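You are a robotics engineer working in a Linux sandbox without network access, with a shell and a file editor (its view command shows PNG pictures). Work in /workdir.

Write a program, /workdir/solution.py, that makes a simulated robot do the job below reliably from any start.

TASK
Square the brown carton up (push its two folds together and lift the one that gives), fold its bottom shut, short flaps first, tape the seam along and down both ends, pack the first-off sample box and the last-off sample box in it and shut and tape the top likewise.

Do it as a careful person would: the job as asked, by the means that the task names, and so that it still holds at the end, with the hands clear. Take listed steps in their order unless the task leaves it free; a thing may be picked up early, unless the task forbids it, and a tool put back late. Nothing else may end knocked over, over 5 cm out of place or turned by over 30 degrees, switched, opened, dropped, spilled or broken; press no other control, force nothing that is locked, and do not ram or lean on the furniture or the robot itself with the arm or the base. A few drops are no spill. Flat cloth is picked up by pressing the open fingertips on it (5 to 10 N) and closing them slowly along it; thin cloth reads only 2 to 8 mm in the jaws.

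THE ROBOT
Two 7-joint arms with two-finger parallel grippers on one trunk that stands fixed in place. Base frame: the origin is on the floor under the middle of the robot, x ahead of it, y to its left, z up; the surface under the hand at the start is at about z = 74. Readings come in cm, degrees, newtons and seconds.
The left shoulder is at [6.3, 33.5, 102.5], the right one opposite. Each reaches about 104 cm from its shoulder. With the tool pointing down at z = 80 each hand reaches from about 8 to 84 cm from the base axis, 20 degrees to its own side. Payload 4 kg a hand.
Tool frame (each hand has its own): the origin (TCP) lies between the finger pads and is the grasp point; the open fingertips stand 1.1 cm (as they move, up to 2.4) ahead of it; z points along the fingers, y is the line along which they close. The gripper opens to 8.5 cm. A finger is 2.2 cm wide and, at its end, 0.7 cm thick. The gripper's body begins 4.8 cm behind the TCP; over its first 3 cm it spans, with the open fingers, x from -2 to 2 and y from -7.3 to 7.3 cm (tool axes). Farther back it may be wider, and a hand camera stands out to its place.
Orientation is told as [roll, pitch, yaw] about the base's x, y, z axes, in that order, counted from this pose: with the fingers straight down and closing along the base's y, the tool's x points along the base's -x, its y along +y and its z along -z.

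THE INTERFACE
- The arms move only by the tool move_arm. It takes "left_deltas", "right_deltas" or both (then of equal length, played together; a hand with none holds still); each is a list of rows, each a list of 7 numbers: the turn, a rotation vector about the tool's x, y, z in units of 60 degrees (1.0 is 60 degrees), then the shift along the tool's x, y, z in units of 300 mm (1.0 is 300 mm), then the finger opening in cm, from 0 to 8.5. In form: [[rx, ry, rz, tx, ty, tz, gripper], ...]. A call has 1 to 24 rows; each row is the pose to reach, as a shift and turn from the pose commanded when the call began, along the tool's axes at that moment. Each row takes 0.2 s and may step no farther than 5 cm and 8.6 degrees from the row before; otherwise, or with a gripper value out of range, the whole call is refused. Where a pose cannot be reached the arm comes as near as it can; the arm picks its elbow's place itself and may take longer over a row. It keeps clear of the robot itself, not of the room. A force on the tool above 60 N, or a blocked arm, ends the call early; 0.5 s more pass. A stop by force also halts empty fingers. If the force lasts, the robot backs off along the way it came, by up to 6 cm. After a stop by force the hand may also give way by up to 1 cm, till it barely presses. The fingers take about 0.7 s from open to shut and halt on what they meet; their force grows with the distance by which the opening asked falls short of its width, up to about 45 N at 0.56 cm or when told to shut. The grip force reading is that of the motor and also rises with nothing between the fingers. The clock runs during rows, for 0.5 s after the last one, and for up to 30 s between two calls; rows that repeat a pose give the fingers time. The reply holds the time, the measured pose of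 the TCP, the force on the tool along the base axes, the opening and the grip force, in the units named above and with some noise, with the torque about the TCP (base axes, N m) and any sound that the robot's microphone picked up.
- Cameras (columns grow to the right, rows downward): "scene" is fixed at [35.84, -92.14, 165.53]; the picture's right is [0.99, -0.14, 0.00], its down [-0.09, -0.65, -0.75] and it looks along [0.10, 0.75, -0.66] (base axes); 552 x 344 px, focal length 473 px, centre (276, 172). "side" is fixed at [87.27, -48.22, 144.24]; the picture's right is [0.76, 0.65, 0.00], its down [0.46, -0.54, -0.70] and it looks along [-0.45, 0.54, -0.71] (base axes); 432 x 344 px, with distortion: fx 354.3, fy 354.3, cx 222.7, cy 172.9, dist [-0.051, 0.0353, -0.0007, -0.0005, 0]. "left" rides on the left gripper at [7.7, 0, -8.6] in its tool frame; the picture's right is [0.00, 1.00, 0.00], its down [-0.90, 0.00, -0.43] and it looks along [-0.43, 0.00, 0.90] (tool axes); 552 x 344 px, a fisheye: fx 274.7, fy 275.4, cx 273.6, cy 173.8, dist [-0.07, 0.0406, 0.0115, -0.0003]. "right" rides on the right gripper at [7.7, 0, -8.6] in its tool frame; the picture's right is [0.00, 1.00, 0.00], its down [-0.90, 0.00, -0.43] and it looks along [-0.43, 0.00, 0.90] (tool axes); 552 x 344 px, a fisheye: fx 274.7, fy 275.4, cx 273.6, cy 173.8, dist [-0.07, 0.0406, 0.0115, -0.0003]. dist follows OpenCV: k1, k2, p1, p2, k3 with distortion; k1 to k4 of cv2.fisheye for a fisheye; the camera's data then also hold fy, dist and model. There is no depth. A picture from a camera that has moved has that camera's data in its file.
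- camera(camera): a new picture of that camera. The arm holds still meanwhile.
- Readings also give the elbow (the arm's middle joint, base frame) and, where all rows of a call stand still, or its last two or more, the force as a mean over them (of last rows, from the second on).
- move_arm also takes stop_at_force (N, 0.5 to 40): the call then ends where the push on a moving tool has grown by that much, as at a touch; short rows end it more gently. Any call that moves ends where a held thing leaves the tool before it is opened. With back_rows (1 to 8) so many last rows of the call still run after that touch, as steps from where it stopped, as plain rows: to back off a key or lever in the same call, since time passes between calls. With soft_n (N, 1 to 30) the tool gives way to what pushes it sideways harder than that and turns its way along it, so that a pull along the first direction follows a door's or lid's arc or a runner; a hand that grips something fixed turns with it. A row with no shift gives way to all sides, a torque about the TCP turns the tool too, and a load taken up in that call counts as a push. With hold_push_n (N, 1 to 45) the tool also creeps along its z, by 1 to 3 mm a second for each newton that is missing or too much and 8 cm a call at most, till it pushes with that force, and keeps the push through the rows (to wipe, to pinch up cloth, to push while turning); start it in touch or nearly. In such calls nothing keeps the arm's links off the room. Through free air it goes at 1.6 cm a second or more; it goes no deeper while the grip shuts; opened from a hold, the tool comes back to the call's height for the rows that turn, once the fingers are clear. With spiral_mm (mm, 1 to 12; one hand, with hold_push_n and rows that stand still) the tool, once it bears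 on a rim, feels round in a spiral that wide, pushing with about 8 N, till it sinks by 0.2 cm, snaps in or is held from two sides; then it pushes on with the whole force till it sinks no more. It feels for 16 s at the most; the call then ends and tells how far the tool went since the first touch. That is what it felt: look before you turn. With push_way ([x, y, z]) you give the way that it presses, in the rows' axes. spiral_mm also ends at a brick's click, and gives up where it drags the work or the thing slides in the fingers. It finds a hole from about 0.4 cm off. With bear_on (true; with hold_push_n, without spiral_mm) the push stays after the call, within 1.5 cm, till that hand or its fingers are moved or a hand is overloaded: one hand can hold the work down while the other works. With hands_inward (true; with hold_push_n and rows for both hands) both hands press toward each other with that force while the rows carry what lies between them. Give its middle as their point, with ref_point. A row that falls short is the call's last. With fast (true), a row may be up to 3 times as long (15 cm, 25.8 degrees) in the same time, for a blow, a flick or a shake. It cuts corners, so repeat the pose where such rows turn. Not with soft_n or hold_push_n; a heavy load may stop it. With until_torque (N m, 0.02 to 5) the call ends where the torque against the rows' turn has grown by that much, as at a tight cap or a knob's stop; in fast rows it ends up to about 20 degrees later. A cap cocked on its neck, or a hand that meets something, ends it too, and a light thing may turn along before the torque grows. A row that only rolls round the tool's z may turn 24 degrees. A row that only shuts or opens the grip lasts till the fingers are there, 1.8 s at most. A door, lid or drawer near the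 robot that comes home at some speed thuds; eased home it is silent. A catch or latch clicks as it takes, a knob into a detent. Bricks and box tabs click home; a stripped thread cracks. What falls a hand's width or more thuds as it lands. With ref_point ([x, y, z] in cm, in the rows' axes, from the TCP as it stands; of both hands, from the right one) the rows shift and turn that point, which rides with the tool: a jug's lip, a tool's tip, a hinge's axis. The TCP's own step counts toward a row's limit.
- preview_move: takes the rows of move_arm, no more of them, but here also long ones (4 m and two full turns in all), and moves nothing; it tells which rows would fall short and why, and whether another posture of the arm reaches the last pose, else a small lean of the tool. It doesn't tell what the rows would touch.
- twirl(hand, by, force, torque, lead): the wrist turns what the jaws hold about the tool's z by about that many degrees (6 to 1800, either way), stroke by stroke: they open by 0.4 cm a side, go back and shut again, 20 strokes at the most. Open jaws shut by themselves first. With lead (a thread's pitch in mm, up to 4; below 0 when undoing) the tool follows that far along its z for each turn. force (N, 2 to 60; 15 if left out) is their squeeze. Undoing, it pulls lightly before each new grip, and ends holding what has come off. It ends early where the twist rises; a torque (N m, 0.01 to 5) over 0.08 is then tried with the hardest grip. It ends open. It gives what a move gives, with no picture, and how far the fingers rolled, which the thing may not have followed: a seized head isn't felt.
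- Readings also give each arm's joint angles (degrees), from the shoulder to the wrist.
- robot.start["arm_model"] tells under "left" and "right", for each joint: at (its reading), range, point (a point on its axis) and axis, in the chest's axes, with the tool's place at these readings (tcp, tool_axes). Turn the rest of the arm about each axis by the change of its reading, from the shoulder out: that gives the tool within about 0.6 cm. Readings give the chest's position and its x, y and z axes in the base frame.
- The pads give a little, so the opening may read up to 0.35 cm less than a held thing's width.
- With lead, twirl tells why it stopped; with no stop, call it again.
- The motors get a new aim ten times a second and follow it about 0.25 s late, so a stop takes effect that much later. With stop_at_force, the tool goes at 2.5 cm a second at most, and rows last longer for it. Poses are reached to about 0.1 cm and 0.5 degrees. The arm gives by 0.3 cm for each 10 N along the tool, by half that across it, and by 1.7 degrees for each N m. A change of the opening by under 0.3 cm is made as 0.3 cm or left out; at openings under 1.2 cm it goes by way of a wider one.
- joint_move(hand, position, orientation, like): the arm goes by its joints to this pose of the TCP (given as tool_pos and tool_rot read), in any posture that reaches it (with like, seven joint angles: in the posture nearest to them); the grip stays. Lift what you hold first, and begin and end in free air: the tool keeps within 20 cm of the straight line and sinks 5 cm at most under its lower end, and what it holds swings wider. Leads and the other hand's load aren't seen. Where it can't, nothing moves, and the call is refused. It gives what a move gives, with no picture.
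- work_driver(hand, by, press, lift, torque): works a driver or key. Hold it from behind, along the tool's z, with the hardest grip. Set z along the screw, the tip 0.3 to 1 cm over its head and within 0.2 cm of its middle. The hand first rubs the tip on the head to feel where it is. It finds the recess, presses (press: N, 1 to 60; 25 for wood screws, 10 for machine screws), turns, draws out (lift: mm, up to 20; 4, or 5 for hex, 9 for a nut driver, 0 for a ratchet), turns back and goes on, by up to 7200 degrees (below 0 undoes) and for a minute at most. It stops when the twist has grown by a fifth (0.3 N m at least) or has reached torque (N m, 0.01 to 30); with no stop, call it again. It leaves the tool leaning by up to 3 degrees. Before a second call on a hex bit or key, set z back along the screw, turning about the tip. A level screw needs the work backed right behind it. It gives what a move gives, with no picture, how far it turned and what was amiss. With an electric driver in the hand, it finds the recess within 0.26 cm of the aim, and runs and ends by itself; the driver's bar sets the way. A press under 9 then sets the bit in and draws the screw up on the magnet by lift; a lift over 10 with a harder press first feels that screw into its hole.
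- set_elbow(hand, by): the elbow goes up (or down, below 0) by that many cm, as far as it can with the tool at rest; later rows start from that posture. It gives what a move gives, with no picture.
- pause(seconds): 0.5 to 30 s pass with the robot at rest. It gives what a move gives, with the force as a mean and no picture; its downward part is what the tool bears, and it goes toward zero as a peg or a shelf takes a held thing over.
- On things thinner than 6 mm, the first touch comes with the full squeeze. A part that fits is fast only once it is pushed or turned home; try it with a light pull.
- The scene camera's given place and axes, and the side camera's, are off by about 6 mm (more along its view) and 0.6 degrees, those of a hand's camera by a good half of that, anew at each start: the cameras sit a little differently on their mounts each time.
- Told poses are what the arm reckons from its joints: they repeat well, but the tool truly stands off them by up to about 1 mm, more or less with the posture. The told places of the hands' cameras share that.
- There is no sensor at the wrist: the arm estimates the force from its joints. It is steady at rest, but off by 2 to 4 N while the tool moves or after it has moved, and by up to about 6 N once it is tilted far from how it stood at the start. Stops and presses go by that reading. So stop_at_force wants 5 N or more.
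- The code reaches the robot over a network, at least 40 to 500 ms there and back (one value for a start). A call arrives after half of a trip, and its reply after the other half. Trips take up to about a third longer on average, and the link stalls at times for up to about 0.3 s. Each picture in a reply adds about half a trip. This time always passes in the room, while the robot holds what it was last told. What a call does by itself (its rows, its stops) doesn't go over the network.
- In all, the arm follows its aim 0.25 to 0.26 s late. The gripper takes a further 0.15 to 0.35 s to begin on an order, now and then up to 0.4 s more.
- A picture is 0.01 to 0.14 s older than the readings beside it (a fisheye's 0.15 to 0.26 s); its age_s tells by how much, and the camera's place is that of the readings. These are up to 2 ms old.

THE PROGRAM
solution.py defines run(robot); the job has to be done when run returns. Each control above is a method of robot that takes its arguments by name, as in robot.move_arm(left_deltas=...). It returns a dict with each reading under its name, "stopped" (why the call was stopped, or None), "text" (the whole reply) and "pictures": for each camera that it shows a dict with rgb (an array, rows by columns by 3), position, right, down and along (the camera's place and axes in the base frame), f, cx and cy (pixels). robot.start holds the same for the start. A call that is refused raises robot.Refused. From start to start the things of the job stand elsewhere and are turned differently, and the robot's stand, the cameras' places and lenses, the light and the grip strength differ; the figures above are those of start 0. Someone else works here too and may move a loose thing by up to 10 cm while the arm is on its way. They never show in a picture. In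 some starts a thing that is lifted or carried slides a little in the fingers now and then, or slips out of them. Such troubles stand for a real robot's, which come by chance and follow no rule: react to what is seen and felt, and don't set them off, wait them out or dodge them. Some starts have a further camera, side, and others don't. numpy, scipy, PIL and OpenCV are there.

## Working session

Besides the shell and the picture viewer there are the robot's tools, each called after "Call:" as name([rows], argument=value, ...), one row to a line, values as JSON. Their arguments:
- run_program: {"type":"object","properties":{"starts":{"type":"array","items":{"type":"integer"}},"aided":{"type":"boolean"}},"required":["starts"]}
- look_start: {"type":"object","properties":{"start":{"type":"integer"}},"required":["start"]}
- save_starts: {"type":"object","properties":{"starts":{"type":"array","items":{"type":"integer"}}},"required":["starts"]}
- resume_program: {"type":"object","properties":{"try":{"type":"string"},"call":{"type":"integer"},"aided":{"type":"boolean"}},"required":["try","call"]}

Start 0 reads:
t: 0.0
left_tool_pos: [51.23, 36.14, 101.25]
left_tool_rot: [0.0, 0.0, 0.1]
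left_contact_force: [0.0, 0.0, 0.0]
left_moment: [0.0, 0.0, 0.0]
left_finger_gap: 8.51
left_grasp_force: 0.0
left_joint angles: [29.0, 26.4, 50.7, 87.4, -20.8, 76.1, -156.2]
left_elbow: [23.09, 24.39, 140.01]
right_tool_pos: [50.78, -19.34, 100.54]
right_tool_rot: [-0.1, -0.1, 0.0]
right_contact_force: [0.0, 0.0, 0.0]
right_moment: [0.0, 0.0, 0.0]
right_finger_gap: 8.51
right_grasp_force: 0.0
right_joint angles: [-13.6, 32.1, -50.8, 82.8, 25.1, 76.8, 141.4]
right_elbow: [27.11, -38.89, 138.4]
chest position: [-0.01, 0.01, 102.48]
chest axes: [[1.0, 0.0, 0.0], [0.0, 1.0, 0.0], [0.0, 0.0, 1.0]]
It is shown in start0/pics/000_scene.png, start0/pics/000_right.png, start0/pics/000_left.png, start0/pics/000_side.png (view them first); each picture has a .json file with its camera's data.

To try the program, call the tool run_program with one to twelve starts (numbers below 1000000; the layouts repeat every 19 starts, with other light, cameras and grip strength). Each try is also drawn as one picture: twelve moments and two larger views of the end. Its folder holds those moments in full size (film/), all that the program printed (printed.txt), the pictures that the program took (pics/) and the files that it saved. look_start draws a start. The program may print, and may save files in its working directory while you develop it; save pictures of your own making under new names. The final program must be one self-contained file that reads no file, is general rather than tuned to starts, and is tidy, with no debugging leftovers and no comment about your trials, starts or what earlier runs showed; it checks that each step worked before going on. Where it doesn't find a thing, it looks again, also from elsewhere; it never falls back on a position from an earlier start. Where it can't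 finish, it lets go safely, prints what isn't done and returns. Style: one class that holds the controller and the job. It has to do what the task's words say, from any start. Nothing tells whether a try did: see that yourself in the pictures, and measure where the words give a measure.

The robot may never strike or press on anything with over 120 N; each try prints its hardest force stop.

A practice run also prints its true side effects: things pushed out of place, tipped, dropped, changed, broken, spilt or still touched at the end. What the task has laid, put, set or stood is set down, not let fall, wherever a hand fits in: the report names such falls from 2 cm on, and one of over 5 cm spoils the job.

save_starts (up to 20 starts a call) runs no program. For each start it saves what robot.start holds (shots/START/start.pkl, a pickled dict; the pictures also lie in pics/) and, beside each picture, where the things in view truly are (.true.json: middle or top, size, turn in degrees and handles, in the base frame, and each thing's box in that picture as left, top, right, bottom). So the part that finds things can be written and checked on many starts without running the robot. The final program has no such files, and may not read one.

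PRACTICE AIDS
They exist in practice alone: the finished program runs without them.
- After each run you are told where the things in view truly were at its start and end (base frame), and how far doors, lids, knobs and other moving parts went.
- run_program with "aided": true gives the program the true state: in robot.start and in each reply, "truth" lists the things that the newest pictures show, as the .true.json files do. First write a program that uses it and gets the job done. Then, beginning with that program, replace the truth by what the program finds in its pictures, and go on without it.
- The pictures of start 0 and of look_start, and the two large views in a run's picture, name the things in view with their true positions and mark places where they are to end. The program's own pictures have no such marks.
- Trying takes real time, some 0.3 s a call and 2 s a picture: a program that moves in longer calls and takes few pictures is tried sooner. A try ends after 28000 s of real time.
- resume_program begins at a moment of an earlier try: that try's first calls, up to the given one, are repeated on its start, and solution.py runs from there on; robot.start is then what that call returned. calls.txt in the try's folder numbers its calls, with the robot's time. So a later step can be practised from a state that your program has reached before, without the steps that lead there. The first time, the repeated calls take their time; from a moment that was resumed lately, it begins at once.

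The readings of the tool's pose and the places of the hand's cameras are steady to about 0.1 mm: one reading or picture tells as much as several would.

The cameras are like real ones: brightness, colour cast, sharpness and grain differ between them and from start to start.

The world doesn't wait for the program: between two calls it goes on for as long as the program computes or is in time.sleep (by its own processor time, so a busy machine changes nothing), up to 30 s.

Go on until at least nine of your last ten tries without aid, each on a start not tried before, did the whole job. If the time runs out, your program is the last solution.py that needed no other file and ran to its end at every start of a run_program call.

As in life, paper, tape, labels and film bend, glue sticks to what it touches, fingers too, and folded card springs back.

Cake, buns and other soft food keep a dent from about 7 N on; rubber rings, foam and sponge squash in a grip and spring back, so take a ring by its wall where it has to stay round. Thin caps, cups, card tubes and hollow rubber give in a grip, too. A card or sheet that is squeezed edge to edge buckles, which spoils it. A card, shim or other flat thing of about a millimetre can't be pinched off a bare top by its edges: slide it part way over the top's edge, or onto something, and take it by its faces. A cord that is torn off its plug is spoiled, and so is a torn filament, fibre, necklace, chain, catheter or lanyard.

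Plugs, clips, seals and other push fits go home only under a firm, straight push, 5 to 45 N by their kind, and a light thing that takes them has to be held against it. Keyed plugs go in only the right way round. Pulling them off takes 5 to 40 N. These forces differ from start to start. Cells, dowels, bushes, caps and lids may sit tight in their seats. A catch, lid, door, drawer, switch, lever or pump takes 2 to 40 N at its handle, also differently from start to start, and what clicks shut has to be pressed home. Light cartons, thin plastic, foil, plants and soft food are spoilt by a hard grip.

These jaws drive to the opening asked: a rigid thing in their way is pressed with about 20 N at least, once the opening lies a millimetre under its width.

```bash
cd /workdir; ls -laR . | head -60; nproc; free -g; python3 -V; python3 -c "import numpy, scipy, cv2; print(numpy.__version__, scipy.__version__, cv2.__version__)"; pip list 2>/dev/null
```

```text
.:
total 16
drwxr-xr-x  4 agent agent 4096 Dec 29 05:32 .
drwxr-xr-x 22 root  root  4096 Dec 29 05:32 ..
drwxr-xr-x  2 agent agent 4096 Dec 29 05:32 pics
drwxr-xr-x  3 agent agent 4096 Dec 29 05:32 start0

./pics:
total 8
drwxr-xr-x 2 agent agent 4096 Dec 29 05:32 .
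drwxr-xr-x 4 agent agent 4096 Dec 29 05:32 ..

./start0:
total 12
drwxr-xr-x 3 agent agent 4096 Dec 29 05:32 .
drwxr-xr-x 4 agent agent 4096 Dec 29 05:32 ..
drwxr-xr-x 2 agent agent 4096 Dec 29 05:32 pics

./start0/pics:
total 1196
drwxr-xr-x 2 agent agent   4096 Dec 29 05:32 .
drwxr-xr-x 3 agent agent   4096 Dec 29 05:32 ..
-rw-r--r-- 1 agent agent    268 Jan  1  1970 000_left.json
-rw-r--r-- 1 agent agent 311292 Jan  1  1970 000_left.png
-rw-r--r-- 1 agent agent    270 Jan  1  1970 000_right.json
-rw-r--r-- 1 agent agent 307121 Jan  1  1970 000_right.png
-rw-r--r-- 1 agent agent    197 Jan  1  1970 000_scene.json
-rw-r--r-- 1 agent agent 317243 Jan  1  1970 000_scene.png
-rw-r--r-- 1 agent agent    275 Jan  1  1970 000_side.json
-rw-r--r-- 1 agent agent 258401 Jan  1  1970 000_side.png
2
               total        used        free      shared  buff/cache   available
Mem:               3           0           3           0           0           3
Swap:              0           0           0
Python 3.13.15
2.3.5 1.16.1 4.12.0
```

View /workdir/start0/pics/000_scene.png

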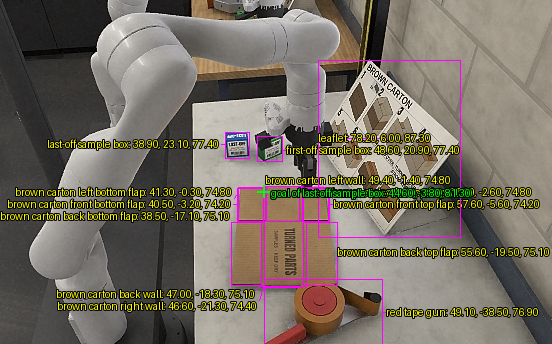

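View /workdir/start0/pics/000_side.png

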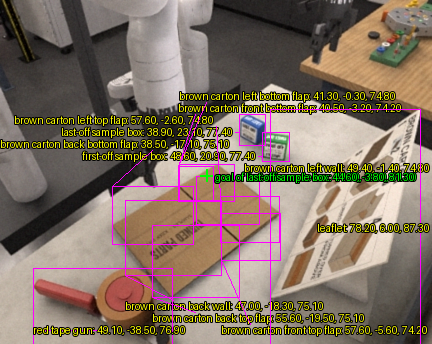

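View /workdir/start0/pics/000_left.png

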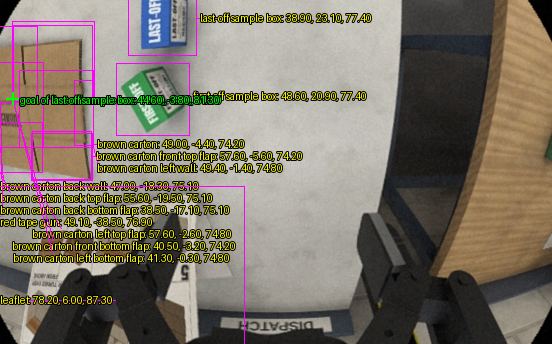

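View /workdir/start0/pics/000_right.png

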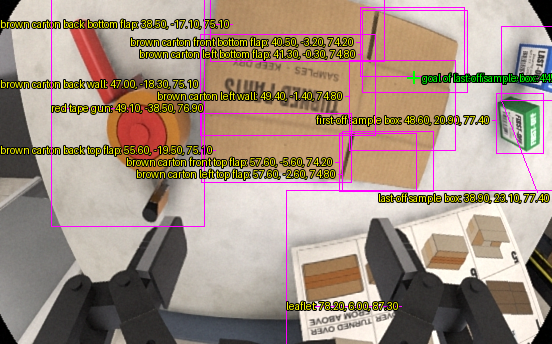

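Call:
save_starts(starts=[0,1,2,3,4,5,6,7,8,9,10,11,12,13,14,15,16,17,18])

```text
shots/0: start.pkl, pics/000_scene.true.json, pics/000_right.true.json, pics/000_left.true.json, pics/000_side.true.json
shots/1: start.pkl, pics/000_scene.true.json, pics/000_right.true.json, pics/000_left.true.json, pics/000_side.true.json
shots/2: start.pkl, pics/000_scene.true.json, pics/000_right.true.json, pics/000_left.true.json, pics/000_side.true.json
shots/3: start.pkl, pics/000_scene.true.json, pics/000_right.true.json, pics/000_left.true.json, pics/000_side.true.json
shots/4: start.pkl, pics/000_scene.true.json, pics/000_right.true.json, pics/000_left.true.json, pics/000_side.true.json
shots/5: start.pkl, pics/000_scene.true.json, pics/000_right.true.json, pics/000_left.true.json, pics/000_side.true.json
shots/6: start.pkl, pics/000_scene.true.json, pics/000_right.true.json, pics/000_left.true.json, pics/000_side.true.json
shots/7: start.pkl, pics/000_scene.true.json, pics/000_right.true.json, pics/000_left.true.json, pics/000_side.true.json
shots/8: start.pkl, pics/000_scene.true.json, pics/000_right.true.json, pics/000_left.true.json, pics/000_side.true.json
shots/9: start.pkl, pics/000_scene.true.json, pics/000_right.true.json, pics/000_left.true.json, pics/000_side.true.json
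shots/10: start.pkl, pics/000_scene.true.json, pics/000_right.true.json, pics/000_left.true.json, pics/000_side.true.json
shots/11: start.pkl, pics/000_scene.true.json, pics/000_right.true.json, pics/000_left.true.json, pics/000_side.true.json
shots/12: start.pkl, pics/000_scene.true.json, pics/000_right.true.json, pics/000_left.true.json, pics/000_side.true.json
shots/13: start.pkl, pics/000_scene.true.json, pics/000_right.true.json, pics/000_left.true.json, pics/000_side.true.json
shots/14: start.pkl, pics/000_scene.true.json, pics/000_right.true.json, pics/000_left.true.json, pics/000_side.true.json
shots/15: start.pkl, pics/000_scene.true.json, pics/000_right.true.json, pics/000_left.true.json, pics/000_side.true.json
shots/16: start.pkl, pics/000_scene.true.json, pics/000_right.true.json, pics/000_left.true.json, pics/000_side.true.json
shots/17: start.pkl, pics/000_scene.true.json, pics/000_right.true.json, pics/000_left.true.json, pics/000_side.true.json
shots/18: start.pkl, pics/000_scene.true.json, pics/000_right.true.json, pics/000_left.true.json, pics/000_side.true.json
```

```bash
cd /workdir; ls shots/0 shots/0/pics shots/1/pics; cat shots/0/pics/000_scene.true.json; echo; cat shots/0/pics/000_right.json; python3 - <<'E'
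import pickle
d=pickle.load(open('shots/0/start.pkl','rb'))
for k,v in d.items():
    if k=='pictures':
        for c,p in v.items(): print(c,{a:(b if a!='rgb' else b.shape) for a,b in p.items()})
    else: print(k,repr(v))
E
```

```text
shots/0:
pics
start.pkl

shots/0/pics:
000_left.json
000_left.png
000_left.true.json
000_right.json
000_right.png
000_right.true.json
000_scene.json
000_scene.png
000_scene.true.json
000_side.json
000_side.png
000_side.true.json

shots/1/pics:
000_left.json
000_left.png
000_left.true.json
000_right.json
000_right.png
000_right.true.json
000_scene.json
000_scene.png
000_scene.true.json
000_side.json
000_side.png
000_side.true.json
{"time_s": 0.0, "things": [{"name": "brown carton", "centre": [49.0, -4.4, 74.2], "size": [20.0, 10.1, 0.4], "yaw": -98.0, "tilt": 0, "foot_top_z": [74.0, 74.3]}, {"name": "first-off sample box", "centre": [48.6, 20.9, 77.4], "size": [6.8, 3.6, 6.8], "yaw": -154.0, "tilt": 0, "foot_top_z": [74.0, 80.8], "box": [257, 136, 282, 161]}, {"name": "brown carton inside", "top": [44.6, -3.8, 81.3], "size": [18.8, 12.8], "yaw": -98.0}, {"name": "last-off sample box", "centre": [38.9, 23.1, 77.4], "size": [6.8, 3.6, 6.8], "yaw": 178.0, "tilt": 0, "foot_top_z": [74.0, 80.8], "box": [225, 132, 249, 158]}, {"name": "brown carton back wall", "centre": [47.0, -18.3, 75.1], "moves": "turns", "axis": [-0.99, 0.14, 0.0], "pivot": [45.6, -28.2, 74.9], "now": 178.0, "shut_open": [90.0, 0.0], "box": [261, 221, 306, 286]}, {"name": "brown carton back top flap", "centre": [55.6, -19.5, 75.1], "handles": [[58.3, -19.9, 75.1]], "moves": "turns", "axis": [0.14, 0.99, 0.0], "pivot": [52.1, -19.0, 75.1], "now": 0.0, "shut_open": [90.0, 0.0], "box": [303, 222, 337, 285]}, {"name": "brown carton right wall", "centre": [46.6, -21.3, 74.4], "moves":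 "turns", "axis": [-0.99, 0.14, 0.0], "pivot": [47.6, -14.3, 74.3], "now": 2.0, "shut_open": [90.0, 0.0], "box": [263, 286, 300, 287]}, {"name": "brown carton back bottom flap", "centre": [38.5, -17.1, 75.1], "handles": [[35.3, -19.9, 75.1]], "moves": "turns", "axis": [-0.14, -0.99, 0.0], "pivot": [42.0, -17.6, 75.1], "now": 0.0, "shut_open": [90.0, 0.0], "box": [231, 222, 264, 285]}, {"name": "red tape gun", "centre": [49.1, -38.5, 76.9], "size": [30.7, 12.5, 5.8], "yaw": 24.0, "tilt": 0, "foot_top_z": [74.0, 79.8], "handles": [[41.3, -43.9, 76.9]], "box": [264, 279, 382, 344]}, {"name": "brown carton front top flap", "centre": [57.6, -5.6, 74.2], "handles": [[60.3, -6.0, 74.2]], "moves": "turns", "axis": [-0.14, -0.99, 0.0], "pivot": [54.0, -5.1, 74.2], "now": 0.0, "shut_open": [90.0, 0.0], "box": [303, 188, 329, 222]}, {"name": "brown carton left wall", "centre": [49.4, -1.4, 74.8], "moves": "turns", "axis": [-0.99, 0.14, 0.0], "pivot": [48.4, -8.4, 74.9], "now": 2.0, "shut_open": [90.0, 0.0], "box": [265, 186, 302, 221]}, {"name": "brown carton left top flap", "centre": [57.6, -2.6, 74.8], "handles": [[60.3, -3.0, 74.8]], "moves": "turns", "axis": [0.14, 0.99, -0.03], "pivot": [54.1, -2.1, 74.8], "now": 0.0, "shut_open": [90.0, 0.0], "box": [299, 187, 328, 221]}, {"name": "brown carton front bottom flap", "centre": [40.5, -3.2, 74.2], "handles": [[38.2, 0.4, 74.2]], "moves": "turns", "axis": [0.14, 0.99, 0.0], "pivot": [44.0, -3.7, 74.2], "now": 0.0, "shut_open": [90.0, 0.0], "box": [237, 188, 263, 222]}, {"name": "brown carton left bottom flap", "centre": [41.3, -0.3, 74.8], "handles": [[38.3, -2.1, 74.9]], "moves": "turns", "axis": [-0.14, -0.99, 0.03], "pivot": [44.8, -0.8, 74.8], "now": 0.0, "shut_open": [90.0, 0.0], "box": [238, 187, 266, 221]}, {"name": "leaflet",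 "centre": [78.2, 6.0, 87.3], "size": [42.0, 19.3, 26.5], "yaw": -78.0, "tilt": 0, "foot_top_z": [74.0, 100.5], "box": [318, 60, 460, 237]}]}
{"position": [43.14, -19.28, 109.22], "right": [-0.001, 1.0, -0.0017], "down": [0.9025, 0.0016, 0.4306], "along": [0.4306, -0.0011, -0.9025], "f": 274.7, "cx": 273.6, "cy": 173.8, "fy": 275.4, "dist": [-0.07, 0.0406, 0.0115, -0.0003], "model": "fisheye", "age_s": 0.219}stopped None
text 't: 0.0\nleft_tool_pos: [51.23, 36.14, 101.25]\nleft_tool_rot: [0.0, 0.0, 0.1]\nleft_contact_force: [0.0, 0.0, 0.0]\nleft_moment: [0.0, 0.0, 0.0]\nleft_finger_gap: 8.51\nleft_grasp_force: 0.0\nleft_joint angles: [29.0, 26.4, 50.7, 87.4, -20.8, 76.1, -156.2]\nleft_elbow: [23.09, 24.39, 140.01]\nright_tool_pos: [50.78, -19.34, 100.54]\nright_tool_rot: [-0.1, -0.1, 0.0]\nright_contact_force: [0.0, 0.0, 0.0]\nright_moment: [0.0, 0.0, 0.0]\nright_finger_gap: 8.51\nright_grasp_force: 0.0\nright_joint angles: [-13.6, 32.1, -50.8, 82.8, 25.1, 76.8, 141.4]\nright_elbow: [27.11, -38.89, 138.4]\nchest position: [-0.01, 0.01, 102.48]\nchest axes: [[1.0, 0.0, 0.0], [0.0, 1.0, 0.0], [0.0, 0.0, 1.0]]'
t 0.0
left_tool_pos [51.23, 36.14, 101.25]
left_tool_rot [0.0, 0.0, 0.1]
left_contact_force [0.0, 0.0, 0.0]
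left_moment [0.0, 0.0, 0.0]
left_finger_gap 8.51
left_grasp_force 0.0
left_joint angles [29.0, 26.4, 50.7, 87.4, -20.8, 76.1, -156.2]
left_elbow [23.09, 24.39, 140.01]
right_tool_pos [50.78, -19.34, 100.54]
right_tool_rot [-0.1, -0.1, 0.0]
right_contact_force [0.0, 0.0, 0.0]
right_moment [0.0, 0.0, 0.0]
right_finger_gap 8.51
right_grasp_force 0.0
right_joint angles [-13.6, 32.1, -50.8, 82.8, 25.1, 76.8, 141.4]
right_elbow [27.11, -38.89, 138.4]
chest position [-0.01, 0.01, 102.48]
chest axes [[1.0, 0.0, 0.0], [0.0, 1.0, 0.0], [0.0, 0.0, 1.0]]
scene {'position': array([ 35.84, -92.14, 165.53]), 'right': array([ 0.9908, -0.1353,  0.    ]), 'down': array([-0.0891, -0.6523, -0.7527]), 'along': array([ 0.1018,  0.7458, -0.6584]), 'f': 472.6, 'cx': 276.0, 'cy': 172.0, 'age_s': 0.018, 'rgb': (344, 552, 3)}
right {'position': array([ 43.14, -19.28, 109.22]), 'right': array([-0.001 ,  1.    , -0.0017]), 'down': array([0.9025, 0.0016, 0.4306]), 'along': array([ 0.4306, -0.0011, -0.9025]), 'f': 274.7, 'cx': 273.6, 'cy': 173.8, 'fy': 275.4, 'dist': array([-0.07  ,  0.0406,  0.0115, -0.0003]), 'model': 'fisheye', 'age_s': 0.219, 'rgb': (344, 552, 3)}
left {'position': array([ 43.47,  36.14, 109.84]), 'right': array([-0.0028,  1.    , -0.0012]), 'down': array([0.9031, 0.003 , 0.4293]), 'along': array([ 4.293e-01,  2.000e-04, -9.031e-01]), 'f': 274.7, 'cx': 273.6, 'cy': 173.8, 'fy': 275.4, 'dist': array([-0.07  ,  0.0406,  0.0115, -0.0003]), 'model': 'fisheye', 'age_s': 0.182, 'rgb': (344, 552, 3)}
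side {'position': array([ 87.27, -48.22, 144.24]), 'right': array([0.7636, 0.6457, 0.    ]), 'down': array([ 0.4589, -0.5426, -0.7036]), 'along': array([-0.4543,  0.5372, -0.7106]), 'f': 354.3, 'cx': 222.7, 'cy': 172.9, 'fy': 354.3, 'dist': array([-0.051 ,  0.0353, -0.0007, -0.0005,  0.    ]), 'model': 'radial', 'age_s': 0.022, 'rgb': (344, 432, 3)}
arm_model {'left': {'at': [28.95, 26.38, 50.71, 87.4, -20.79, 76.11, -156.23], 'range': [[-175.0, 175.0], [-126.0, 126.0], [-175.0, 175.0], [2.0, 145.0], [-175.0, 175.0], [-117.0, 117.0], [-175.0, 175.0]], 'point': [[6.0, 33.0, -12.84], [6.26, 33.47, 0.0], [14.75, 29.5, 18.85], [23.12, 24.41, 37.48], [41.81, 32.03, 32.25], [51.22, 36.17, 29.7], [51.23, 36.14, 12.96]], 'axis': [[0.0, 0.0, -1.0], [0.4841, 0.875, 0.0], [0.3887, -0.2151, 0.8959], [-0.3002, 0.8897, 0.3438], [0.8878, 0.3925, -0.2404], [-0.4045, 0.9146, -0.0007], [-0.0001, -0.0008, -1.0]], 'slides': [False, False, False, False, False, False, False], 'tcp': [51.23, 36.13, -1.25], 'tool_axes': [[-1.0, -0.0015, 0.0001], [-0.0015, 1.0, -0.0008], [-0.0001, -0.0008, -1.0]]}, 'right': {'at': [-13.58, 32.07, -50.76, 82.84, 25.09, 76.81, 141.42], 'range': [[-175.0, 175.0], [-126.0, 126.0], [-175.0, 175.0], [2.0, 145.0], [-175.0, 175.0], [-117.0, 117.0], [-175.0, 175.0]], 'point': [[6.0, -33.0, -12.84], [5.87, -33.52, 0.0], [16.58, -36.76, 17.83], [27.13, -38.9, 35.92], [42.7, -25.76, 31.43], [50.75, -19.32, 29.02], [50.77, -19.33, 12.28]], 'axis': [[0.0, 0.0, 1.0], [0.2347, 0.9721, 0.0], [-0.5162, 0.1247, -0.8474], [-0.4894, 0.769, 0.4113], [-0.7617, -0.6066, 0.2277], [-0.6233, 0.782, -0.0018], [-0.0016, 0.0011, 1.0]], 'slides': [False, False, False, False, False, False, False], 'tcp': [50.79, -19.34, -1.93], 'tool_axes': [[-1.0, 0.0004, -0.0016], [0.0004, 1.0, -0.0011], [0.0016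, -0.0011, -1.0]]}}
```

```bash
cd /workdir; mkdir -p v; python3 - <<'E'
import pickle, cv2, numpy as np, json
ims=[]
for s in range(19):
    d=pickle.load(open(f'shots/{s}/start.pkl','rb'))
    im=d['pictures']['scene']['rgb'].copy()
    cv2.putText(im,str(s),(5,25),0,1,(255,255,0),2)
    ims.append(im)
    T={}
    for c in d['pictures']:
        for t in json.load(open(f'shots/{s}/pics/000_{c}.true.json'))['things']: T[t['name']]=t
    print(s,list(d['pictures']),d['left_tool_pos'],d['right_tool_pos'],d['chest position'],d['pictures']['scene']['position'],im.shape)
    for n,t in T.items():
        if 'wall' in n or 'flap' in n: continue
        print('    ',n,{k:v for k,v in t.items() if k not in('name','box')})
ims.append(ims[0]*0)
for k in range(2):
    sub=ims[k*12:(k+1)*12]
    while len(sub)%3: sub.append(ims[-1])
    cv2.imwrite(f'v/all{k}.png',np.vstack([np.hstack(sub[i:i+3]) for i in range(0,len(sub),3)])[:,:,::-1])
d=pickle.load(open(f'shots/0/start.pkl','rb'))
for c,p in d['pictures'].items():
    cv2.imwrite(f'v/s0_{c}.png',cv2.resize(p['rgb'],None,fx=3,fy=3,interpolation=cv2.INTER_CUBIC)[:,:,::-1])
E
```

```text
0 ['scene', 'right', 'left', 'side'] [51.23, 36.14, 101.25] [50.78, -19.34, 100.54] [-0.01, 0.01, 102.48] [ 35.84 -92.14 165.53] (344, 552, 3)
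     brown carton {'centre': [49.0, -4.4, 74.2], 'size': [20.0, 10.1, 0.4], 'yaw': -98.0, 'tilt': 0, 'foot_top_z': [74.0, 74.3]}
     first-off sample box {'centre': [48.6, 20.9, 77.4], 'size': [6.8, 3.6, 6.8], 'yaw': -154.0, 'tilt': 0, 'foot_top_z': [74.0, 80.8]}
     brown carton inside {'top': [44.6, -3.8, 81.3], 'size': [18.8, 12.8], 'yaw': -98.0}
     last-off sample box {'centre': [38.9, 23.1, 77.4], 'size': [6.8, 3.6, 6.8], 'yaw': 178.0, 'tilt': 0, 'foot_top_z': [74.0, 80.8]}
     red tape gun {'centre': [49.1, -38.5, 76.9], 'size': [30.7, 12.5, 5.8], 'yaw': 24.0, 'tilt': 0, 'foot_top_z': [74.0, 79.8], 'handles': [[41.3, -43.9, 76.9]]}
     leaflet {'centre': [78.2, 6.0, 87.3], 'size': [42.0, 19.3, 26.5], 'yaw': -78.0, 'tilt': 0, 'foot_top_z': [74.0, 100.5]}
1 ['scene', 'right', 'left', 'side'] [47.07, 27.13, 106.88] [52.13, -15.19, 100.34] [0.01, -0.0, 102.49] [ 19.12 -66.43 143.38] (344, 552, 3)
     brown carton {'centre': [46.4, 3.7, 74.2], 'size': [20.0, 10.1, 0.4], 'yaw': -125.0, 'tilt': 0, 'foot_top_z': [74.0, 74.3]}
     first-off sample box {'centre': [27.6, -16.5, 77.4], 'size': [6.8, 3.6, 6.8], 'yaw': 121.0, 'tilt': 0, 'foot_top_z': [74.0, 80.8]}
     brown carton inside {'top': [42.7, 6.2, 81.3], 'size': [18.8, 12.8], 'yaw': -125.0}
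     last-off sample box {'centre': [38.4, 20.7, 77.4], 'size': [6.8, 3.6, 6.8], 'yaw': 56.0, 'tilt': 0, 'foot_top_z': [74.0, 80.8]}
     leaflet {'centre': [78.0, -7.1, 87.3], 'size': [42.0, 19.3, 26.5], 'yaw': -91.0, 'tilt': 0, 'foot_top_z': [74.0, 100.5]}
     red tape gun {'centre': [41.4, -50.5, 76.9], 'size': [30.7, 12.5, 5.8], 'yaw': 16.0, 'tilt': 0, 'foot_top_z': [74.0, 79.8], 'handles': [[32.9, -54.7, 76.9]]}
2 ['scene', 'right', 'left', 'side'] [52.74, 13.03, 101.48] [41.8, -19.2, 107.06] [0.01, -0.0, 102.49] [-13.16  38.12 138.35] (344, 552, 3)
     brown carton {'centre': [35.5, -13.6, 74.2], 'size': [20.0, 10.1, 0.4], 'yaw': -69.0, 'tilt': 0, 'foot_top_z': [74.0, 74.3]}
     first-off sample box {'centre': [41.3, 3.1, 77.4], 'size': [6.8, 3.6, 6.8], 'yaw': -35.0, 'tilt': 0, 'foot_top_z': [74.0, 80.8]}
     brown carton inside {'top': [31.3, -15.2, 81.3], 'size': [18.8, 12.8], 'yaw': -69.0}
     last-off sample box {'centre': [38.7, 18.6, 77.4], 'size': [6.8, 3.6, 6.8], 'yaw': 14.0, 'tilt': 0, 'foot_top_z': [74.0, 80.8]}
     leaflet {'centre': [72.7, -12.5, 87.3], 'size': [42.0, 19.3, 26.5], 'yaw': -80.0, 'tilt': 0, 'foot_top_z': [74.0, 100.5]}
3 ['scene', 'right', 'left', 'side'] [55.23, 51.09, 100.9] [44.78, -10.4, 105.93] [0.0, -0.01, 102.48] [  3.37  84.39 135.99] (344, 552, 3)
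     brown carton {'centre': [43.5, 1.8, 74.2], 'size': [20.0, 10.1, 0.4], 'yaw': -79.0, 'tilt': 0, 'foot_top_z': [74.0, 74.3]}
     first-off sample box {'centre': [33.0, 26.8, 77.4], 'size': [6.8, 3.6, 6.8], 'yaw': 150.0, 'tilt': 0, 'foot_top_z': [74.0, 80.8]}
     brown carton inside {'top': [39.1, 0.9, 81.3], 'size': [18.8, 12.8], 'yaw': -79.0}
     last-off sample box {'centre': [54.5, 23.0, 77.4], 'size': [6.8, 3.6, 6.8], 'yaw': 91.0, 'tilt': 0, 'foot_top_z': [74.0, 80.8]}
     leaflet {'centre': [75.4, -3.9, 87.3], 'size': [42.0, 19.3, 26.5], 'yaw': -91.0, 'tilt': 0, 'foot_top_z': [74.0, 100.5]}
4 ['scene', 'right', 'left', 'side'] [42.91, 16.4, 105.61] [49.89, -21.48, 102.98] [-0.01, 0.02, 102.48] [ 20.99 -74.13 141.84] (344, 552, 3)
     brown carton {'centre': [41.1, -8.3, 74.2], 'size': [20.0, 10.1, 0.4], 'yaw': -62.0, 'tilt': 0, 'foot_top_z': [74.0, 74.3]}
     first-off sample box {'centre': [43.0, 8.0, 77.4], 'size': [6.8, 3.6, 6.8], 'yaw': -16.0, 'tilt': 0, 'foot_top_z': [74.0, 80.8]}
     brown carton inside {'top': [37.2, -10.5, 81.3], 'size': [18.8, 12.8], 'yaw': -62.0}
     last-off sample box {'centre': [57.5, 12.1, 77.4], 'size': [6.8, 3.6, 6.8], 'yaw': 158.0, 'tilt': 0, 'foot_top_z': [74.0, 80.8]}
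     leaflet {'centre': [75.4, -19.7, 87.3], 'size': [42.0, 19.3, 26.5], 'yaw': -91.0, 'tilt': 0, 'foot_top_z': [74.0, 100.5]}
     red tape gun {'centre': [52.9, -55.2, 76.9], 'size': [30.7, 12.5, 5.8], 'yaw': 12.0, 'tilt': 0, 'foot_top_z': [74.0, 79.8], 'handles': [[44.1, -58.8, 76.9]]}
5 ['scene', 'right', 'left', 'side'] [51.38, 35.87, 101.5] [44.56, -11.38, 103.55] [0.0, -0.0, 102.48] [ 44.87 -57.72 147.2 ] (344, 552, 3)
     brown carton {'centre': [38.8, 1.1, 74.2], 'size': [20.0, 10.1, 0.4], 'yaw': -84.0, 'tilt': 0, 'foot_top_z': [74.0, 74.3]}
     first-off sample box {'centre': [28.3, 19.4, 77.4], 'size': [6.8, 3.6, 6.8], 'yaw': -178.0, 'tilt': 0, 'foot_top_z': [74.0, 80.8]}
     brown carton inside {'top': [34.4, 0.6, 81.3], 'size': [18.8, 12.8], 'yaw': -84.0}
     last-off sample box {'centre': [54.0, 26.7, 77.4], 'size': [6.8, 3.6, 6.8], 'yaw': -103.0, 'tilt': 0, 'foot_top_z': [74.0, 80.8]}
     red tape gun {'centre': [44.3, -30.2, 76.9], 'size': [30.7, 12.5, 5.8], 'yaw': 27.0, 'tilt': 0, 'foot_top_z': [74.0, 79.8], 'handles': [[36.8, -36.0, 76.9]]}
     leaflet {'centre': [75.8, -1.1, 87.3], 'size': [42.0, 19.3, 26.5], 'yaw': -91.0, 'tilt': 0, 'foot_top_z': [74.0, 100.5]}
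6 ['scene', 'right', 'left', 'side'] [42.75, 16.84, 106.25] [43.6, -14.63, 109.06] [-0.01, -0.02, 102.49] [ 30.22 -69.6  145.06] (344, 552, 3)
     brown carton {'centre': [45.0, -9.0, 74.2], 'size': [20.0, 10.1, 0.4], 'yaw': -90.0, 'tilt': 0, 'foot_top_z': [74.0, 74.3]}
     first-off sample box {'centre': [48.2, 18.7, 77.4], 'size': [6.8, 3.6, 6.8], 'yaw': 88.0, 'tilt': 0, 'foot_top_z': [74.0, 80.8]}
     brown carton inside {'top': [40.5, -9.0, 81.3], 'size': [18.8, 12.8], 'yaw': -90.0}
     last-off sample box {'centre': [53.6, 8.2, 77.4], 'size': [6.8, 3.6, 6.8], 'yaw': -99.0, 'tilt': 0, 'foot_top_z': [74.0, 80.8]}
     leaflet {'centre': [78.9, -16.0, 87.3], 'size': [42.0, 19.3, 26.5], 'yaw': -90.0, 'tilt': 0, 'foot_top_z': [74.0, 100.5]}
7 ['scene', 'right', 'left', 'side'] [44.54, 11.41, 105.75] [47.8, -25.82, 105.67] [-0.01, -0.0, 102.49] [ 74.33  27.95 154.03] (344, 552, 3)
     brown carton {'centre': [44.9, -10.5, 74.2], 'size': [20.0, 10.1, 0.4], 'yaw': -111.0, 'tilt': 0, 'foot_top_z': [74.0, 74.3]}
     first-off sample box {'centre': [49.4, 7.5, 77.4], 'size': [6.8, 3.6, 6.8], 'yaw': -138.0, 'tilt': 0, 'foot_top_z': [74.0, 80.8]}
     brown carton inside {'top': [40.7, -8.9, 81.3], 'size': [18.8, 12.8], 'yaw': -111.0}
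     last-off sample box {'centre': [35.8, 7.7, 77.4], 'size': [6.8, 3.6, 6.8], 'yaw': 58.0, 'tilt': 0, 'foot_top_z': [74.0, 80.8]}
     red tape gun {'centre': [47.2, -47.9, 76.9], 'size': [30.7, 12.5, 5.8], 'yaw': 4.0, 'tilt': 0, 'foot_top_z': [74.0, 79.8], 'handles': [[38.0, -50.3, 76.9]]}
     leaflet {'centre': [77.4, -10.8, 87.3], 'size': [42.0, 19.3, 26.5], 'yaw': -94.0, 'tilt': 0, 'foot_top_z': [74.0, 100.5]}
8 ['scene', 'right', 'left', 'side'] [48.46, 24.6, 101.88] [51.06, -18.58, 103.82] [0.01, 0.0, 102.48] [ -5.33  85.18 158.54] (344, 552, 3)
     brown carton {'centre': [56.1, -2.6, 74.2], 'size': [20.0, 10.1, 0.4], 'yaw': -106.0, 'tilt': 0, 'foot_top_z': [74.0, 74.3]}
     first-off sample box {'centre': [43.5, 25.0, 77.4], 'size': [6.8, 3.6, 6.8], 'yaw': -2.0, 'tilt': 0, 'foot_top_z': [74.0, 80.8]}
     brown carton inside {'top': [51.9, -1.4, 81.3], 'size': [18.8, 12.8], 'yaw': -106.0}
     last-off sample box {'centre': [49.2, 13.7, 77.4], 'size': [6.8, 3.6, 6.8], 'yaw': 87.0, 'tilt': 0, 'foot_top_z': [74.0, 80.8]}
     red tape gun {'centre': [47.5, -43.3, 76.9], 'size': [30.7, 12.5, 5.8], 'yaw': 12.0, 'tilt': 0, 'foot_top_z': [74.0, 79.8], 'handles': [[38.7, -46.9, 76.9]]}
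9 ['scene', 'right', 'left', 'side'] [51.02, 18.71, 102.65] [46.93, -27.5, 101.43] [0.01, -0.01, 102.48] [ 13.76  34.95 158.3 ] (344, 552, 3)
     brown carton {'centre': [52.9, -16.2, 74.2], 'size': [20.0, 10.1, 0.4], 'yaw': -66.0, 'tilt': 0, 'foot_top_z': [74.0, 74.3]}
     first-off sample box {'centre': [43.9, 2.0, 77.4], 'size': [6.8, 3.6, 6.8], 'yaw': 9.0, 'tilt': 0, 'foot_top_z': [74.0, 80.8]}
     brown carton inside {'top': [48.8, -18.0, 81.3], 'size': [18.8, 12.8], 'yaw': -66.0}
     last-off sample box {'centre': [37.9, 14.2, 77.4], 'size': [6.8, 3.6, 6.8], 'yaw': 147.0, 'tilt': 0, 'foot_top_z': [74.0, 80.8]}
     red tape gun {'centre': [50.6, -55.3, 76.9], 'size': [30.7, 12.5, 5.8], 'yaw': -10.0, 'tilt': 0, 'foot_top_z': [74.0, 79.8], 'handles': [[41.1, -55.4, 76.9]]}
     leaflet {'centre': [82.7, -15.2, 87.3], 'size': [42.0, 19.3, 26.5], 'yaw': -83.0, 'tilt': 0, 'foot_top_z': [74.0, 100.5]}
10 ['scene', 'right', 'left', 'side'] [44.49, 11.63, 108.55] [54.41, -36.27, 98.93] [-0.0, 0.0, 102.48] [  6.13  23.92 159.29] (344, 552, 3)
     brown carton {'centre': [39.4, -13.1, 74.2], 'size': [20.0, 10.1, 0.4], 'yaw': -80.0, 'tilt': 0, 'foot_top_z': [74.0, 74.3]}
     first-off sample box {'centre': [49.5, 3.8, 77.4], 'size': [6.8, 3.6, 6.8], 'yaw': -112.0, 'tilt': 0, 'foot_top_z': [74.0, 80.8]}
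     brown carton inside {'top': [35.0, -13.9, 81.3], 'size': [18.8, 12.8], 'yaw': -80.0}
     last-off sample box {'centre': [36.1, 14.5, 77.4], 'size': [6.8, 3.6, 6.8], 'yaw': -124.0, 'tilt': 0, 'foot_top_z': [74.0, 80.8]}
     red tape gun {'centre': [59.1, -52.9, 76.9], 'size': [30.7, 12.5, 5.8], 'yaw': 6.0, 'tilt': 0, 'foot_top_z': [74.0, 79.8], 'handles': [[49.9, -55.6, 76.9]]}
     leaflet {'centre': [73.5, -13.6, 87.3], 'size': [42.0, 19.3, 26.5], 'yaw': -79.0, 'tilt': 0, 'foot_top_z': [74.0, 100.5]}
11 ['scene', 'right', 'left', 'side'] [46.69, 27.82, 103.27] [42.17, -18.34, 109.36] [-0.01, 0.01, 102.47] [ 13.7  -74.36 142.56] (344, 552, 3)
     brown carton {'centre': [51.2, -8.1, 74.2], 'size': [20.0, 10.1, 0.4], 'yaw': -109.0, 'tilt': 0, 'foot_top_z': [74.0, 74.3]}
     first-off sample box {'centre': [49.8, 23.5, 77.4], 'size': [6.8, 3.6, 6.8], 'yaw': -60.0, 'tilt': 0, 'foot_top_z': [74.0, 80.8]}
     brown carton inside {'top': [47.0, -6.6, 81.3], 'size': [18.8, 12.8], 'yaw': -109.0}
     last-off sample box {'centre': [39.8, 9.2, 77.4], 'size': [6.8, 3.6, 6.8], 'yaw': 14.0, 'tilt': 0, 'foot_top_z': [74.0, 80.8]}
12 ['scene', 'right', 'left', 'side'] [45.12, 9.04, 106.15] [47.06, -27.26, 109.01] [-0.0, 0.01, 102.47] [  1.08  24.68 158.17] (344, 552, 3)
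     brown carton {'centre': [39.8, -17.6, 74.2], 'size': [20.0, 10.1, 0.4], 'yaw': -76.0, 'tilt': 0, 'foot_top_z': [74.0, 74.3]}
     first-off sample box {'centre': [59.1, 4.6, 77.4], 'size': [6.8, 3.6, 6.8], 'yaw': -118.0, 'tilt': 0, 'foot_top_z': [74.0, 80.8]}
     brown carton inside {'top': [35.4, -18.7, 81.3], 'size': [18.8, 12.8], 'yaw': -76.0}
     last-off sample box {'centre': [44.7, 11.2, 77.4], 'size': [6.8, 3.6, 6.8], 'yaw': -127.0, 'tilt': 0, 'foot_top_z': [74.0, 80.8]}
     leaflet {'centre': [68.3, -25.1, 87.3], 'size': [42.0, 19.3, 26.5], 'yaw': -77.0, 'tilt': 0, 'foot_top_z': [74.0, 100.5]}
13 ['scene', 'right', 'left', 'side'] [37.53, 2.73, 104.92] [46.33, -42.26, 104.32] [-0.0, -0.0, 102.48] [  3.74 -78.79 134.14] (344, 552, 3)
     brown carton {'centre': [34.2, -24.1, 74.2], 'size': [20.0, 10.1, 0.4], 'yaw': -18.0, 'tilt': 0, 'foot_top_z': [74.0, 74.3]}
     first-off sample box {'centre': [47.2, 10.7, 77.4], 'size': [6.8, 3.6, 6.8], 'yaw': -61.0, 'tilt': 0, 'foot_top_z': [74.0, 80.8]}
     brown carton inside {'top': [32.8, -28.3, 81.3], 'size': [18.8, 12.8], 'yaw': -18.0}
     last-off sample box {'centre': [52.3, -4.2, 77.4], 'size': [6.8, 3.6, 6.8], 'yaw': 137.0, 'tilt': 0, 'foot_top_z': [74.0, 80.8]}
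     red tape gun {'centre': [43.8, -57.2, 76.9], 'size': [30.7, 12.5, 5.8], 'yaw': -5.0, 'tilt': 0, 'foot_top_z': [74.0, 79.8], 'handles': [[34.4, -58.1, 76.9]]}
     leaflet {'centre': [73.1, -20.2, 87.3], 'size': [42.0, 19.3, 26.5], 'yaw': -90.0, 'tilt': 0, 'foot_top_z': [74.0, 100.5]}
14 ['scene', 'right', 'left', 'side'] [40.61, 21.55, 109.32] [41.69, -19.26, 109.15] [-0.01, 0.02, 102.48] [ 79.23 -37.5  159.35] (344, 552, 3)
     brown carton {'centre': [51.1, -7.4, 74.2], 'size': [20.0, 10.1, 0.4], 'yaw': -96.0, 'tilt': 0, 'foot_top_z': [74.0, 74.3]}
     first-off sample box {'centre': [40.2, 11.1, 77.4], 'size': [6.8, 3.6, 6.8], 'yaw': 1.0, 'tilt': 0, 'foot_top_z': [74.0, 80.8]}
     brown carton inside {'top': [46.7, -6.9, 81.3], 'size': [18.8, 12.8], 'yaw': -96.0}
     last-off sample box {'centre': [55.5, 20.7, 77.4], 'size': [6.8, 3.6, 6.8], 'yaw': 162.0, 'tilt': 0, 'foot_top_z': [74.0, 80.8]}
15 ['scene', 'right', 'left', 'side'] [50.41, 20.19, 103.1] [49.71, -21.83, 100.69] [-0.02, -0.01, 102.49] [ 31.71  63.18 141.38] (344, 552, 3)
     brown carton {'centre': [49.2, -5.3, 74.2], 'size': [20.0, 10.1, 0.4], 'yaw': -98.0, 'tilt': 0, 'foot_top_z': [74.0, 74.3]}
     first-off sample box {'centre': [32.6, 16.9, 77.4], 'size': [6.8, 3.6, 6.8], 'yaw': -65.0, 'tilt': 0, 'foot_top_z': [74.0, 80.8]}
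     brown carton inside {'top': [44.8, -4.7, 81.3], 'size': [18.8, 12.8], 'yaw': -98.0}
     last-off sample box {'centre': [50.3, 10.3, 77.4], 'size': [6.8, 3.6, 6.8], 'yaw': 28.0, 'tilt': 0, 'foot_top_z': [74.0, 80.8]}
     red tape gun {'centre': [47.1, -49.0, 76.9], 'size': [30.7, 12.5, 5.8], 'yaw': -11.0, 'tilt': 0, 'foot_top_z': [74.0, 79.8], 'handles': [[37.6, -48.9, 76.9]]}
     leaflet {'centre': [77.4, -4.5, 87.3], 'size': [42.0, 19.3, 26.5], 'yaw': -96.0, 'tilt': 0, 'foot_top_z': [74.0, 100.5]}
16 ['scene', 'right', 'left', 'side'] [51.66, 16.92, 102.32] [49.16, -23.21, 101.2] [-0.0, 0.02, 102.47] [ 13.76  34.02 161.98] (344, 552, 3)
     brown carton {'centre': [52.4, -9.5, 74.2], 'size': [20.0, 10.1, 0.4], 'yaw': -82.0, 'tilt': 0, 'foot_top_z': [74.0, 74.3]}
     first-off sample box {'centre': [51.1, 8.9, 77.4], 'size': [6.8, 3.6, 6.8], 'yaw': -48.0, 'tilt': 0, 'foot_top_z': [74.0, 80.8]}
     brown carton inside {'top': [48.0, -10.2, 81.3], 'size': [18.8, 12.8], 'yaw': -82.0}
     last-off sample box {'centre': [33.7, 4.4, 77.4], 'size': [6.8, 3.6, 6.8], 'yaw': 169.0, 'tilt': 0, 'foot_top_z': [74.0, 80.8]}
     red tape gun {'centre': [43.7, -42.8, 76.9], 'size': [30.7, 12.5, 5.8], 'yaw': 9.0, 'tilt': 0, 'foot_top_z': [74.0, 79.8], 'handles': [[34.7, -45.9, 76.9]]}
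     leaflet {'centre': [77.7, -7.1, 87.3], 'size': [42.0, 19.3, 26.5], 'yaw': -85.0, 'tilt': 0, 'foot_top_z': [74.0, 100.5]}
17 ['scene', 'right', 'left', 'side'] [49.76, 21.77, 104.43] [47.26, -26.82, 107.57] [0.01, -0.0, 102.47] [ 11.46  34.34 156.8 ] (344, 552, 3)
     brown carton {'centre': [46.3, -13.1, 74.2], 'size': [20.0, 10.1, 0.4], 'yaw': -97.0, 'tilt': 0, 'foot_top_z': [74.0, 74.3]}
     first-off sample box {'centre': [57.8, 2.6, 77.4], 'size': [6.8, 3.6, 6.8], 'yaw': 50.0, 'tilt': 0, 'foot_top_z': [74.0, 80.8]}
     brown carton inside {'top': [41.9, -12.5, 81.3], 'size': [18.8, 12.8], 'yaw': -97.0}
     last-off sample box {'centre': [39.2, 15.6, 77.4], 'size': [6.8, 3.6, 6.8], 'yaw': 33.0, 'tilt': 0, 'foot_top_z': [74.0, 80.8]}
     leaflet {'centre': [77.1, -14.4, 87.3], 'size': [42.0, 19.3, 26.5], 'yaw': -95.0, 'tilt': 0, 'foot_top_z': [74.0, 100.5]}
     red tape gun {'centre': [43.0, -53.6, 76.9], 'size': [30.7, 12.5, 5.8], 'yaw': -13.0, 'tilt': 0, 'foot_top_z': [74.0, 79.8], 'handles': [[33.5, -53.2, 76.9]]}
18 ['scene', 'right', 'left', 'side'] [53.3, 10.43, 99.72] [43.94, -37.87, 106.84] [-0.01, 0.0, 102.46] [ 17.73 -83.59 137.59] (344, 552, 3)
     brown carton {'centre': [46.2, -22.8, 74.2], 'size': [20.0, 10.1, 0.4], 'yaw': -111.0, 'tilt': 0, 'foot_top_z': [74.0, 74.3]}
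     first-off sample box {'centre': [45.6, -2.3, 77.4], 'size': [6.8, 3.6, 6.8], 'yaw': 12.0, 'tilt': 0, 'foot_top_z': [74.0, 80.8]}
     brown carton inside {'top': [42.1, -21.2, 81.3], 'size': [18.8, 12.8], 'yaw': -111.0}
     last-off sample box {'centre': [55.7, 0.7, 77.4], 'size': [6.8, 3.6, 6.8], 'yaw': -97.0, 'tilt': 0, 'foot_top_z': [74.0, 80.8]}
     red tape gun {'centre': [53.8, -58.5, 76.9], 'size': [30.7, 12.5, 5.8], 'yaw': 2.0, 'tilt': 0, 'foot_top_z': [74.0, 79.8], 'handles': [[44.6, -60.7, 76.9]]}
```

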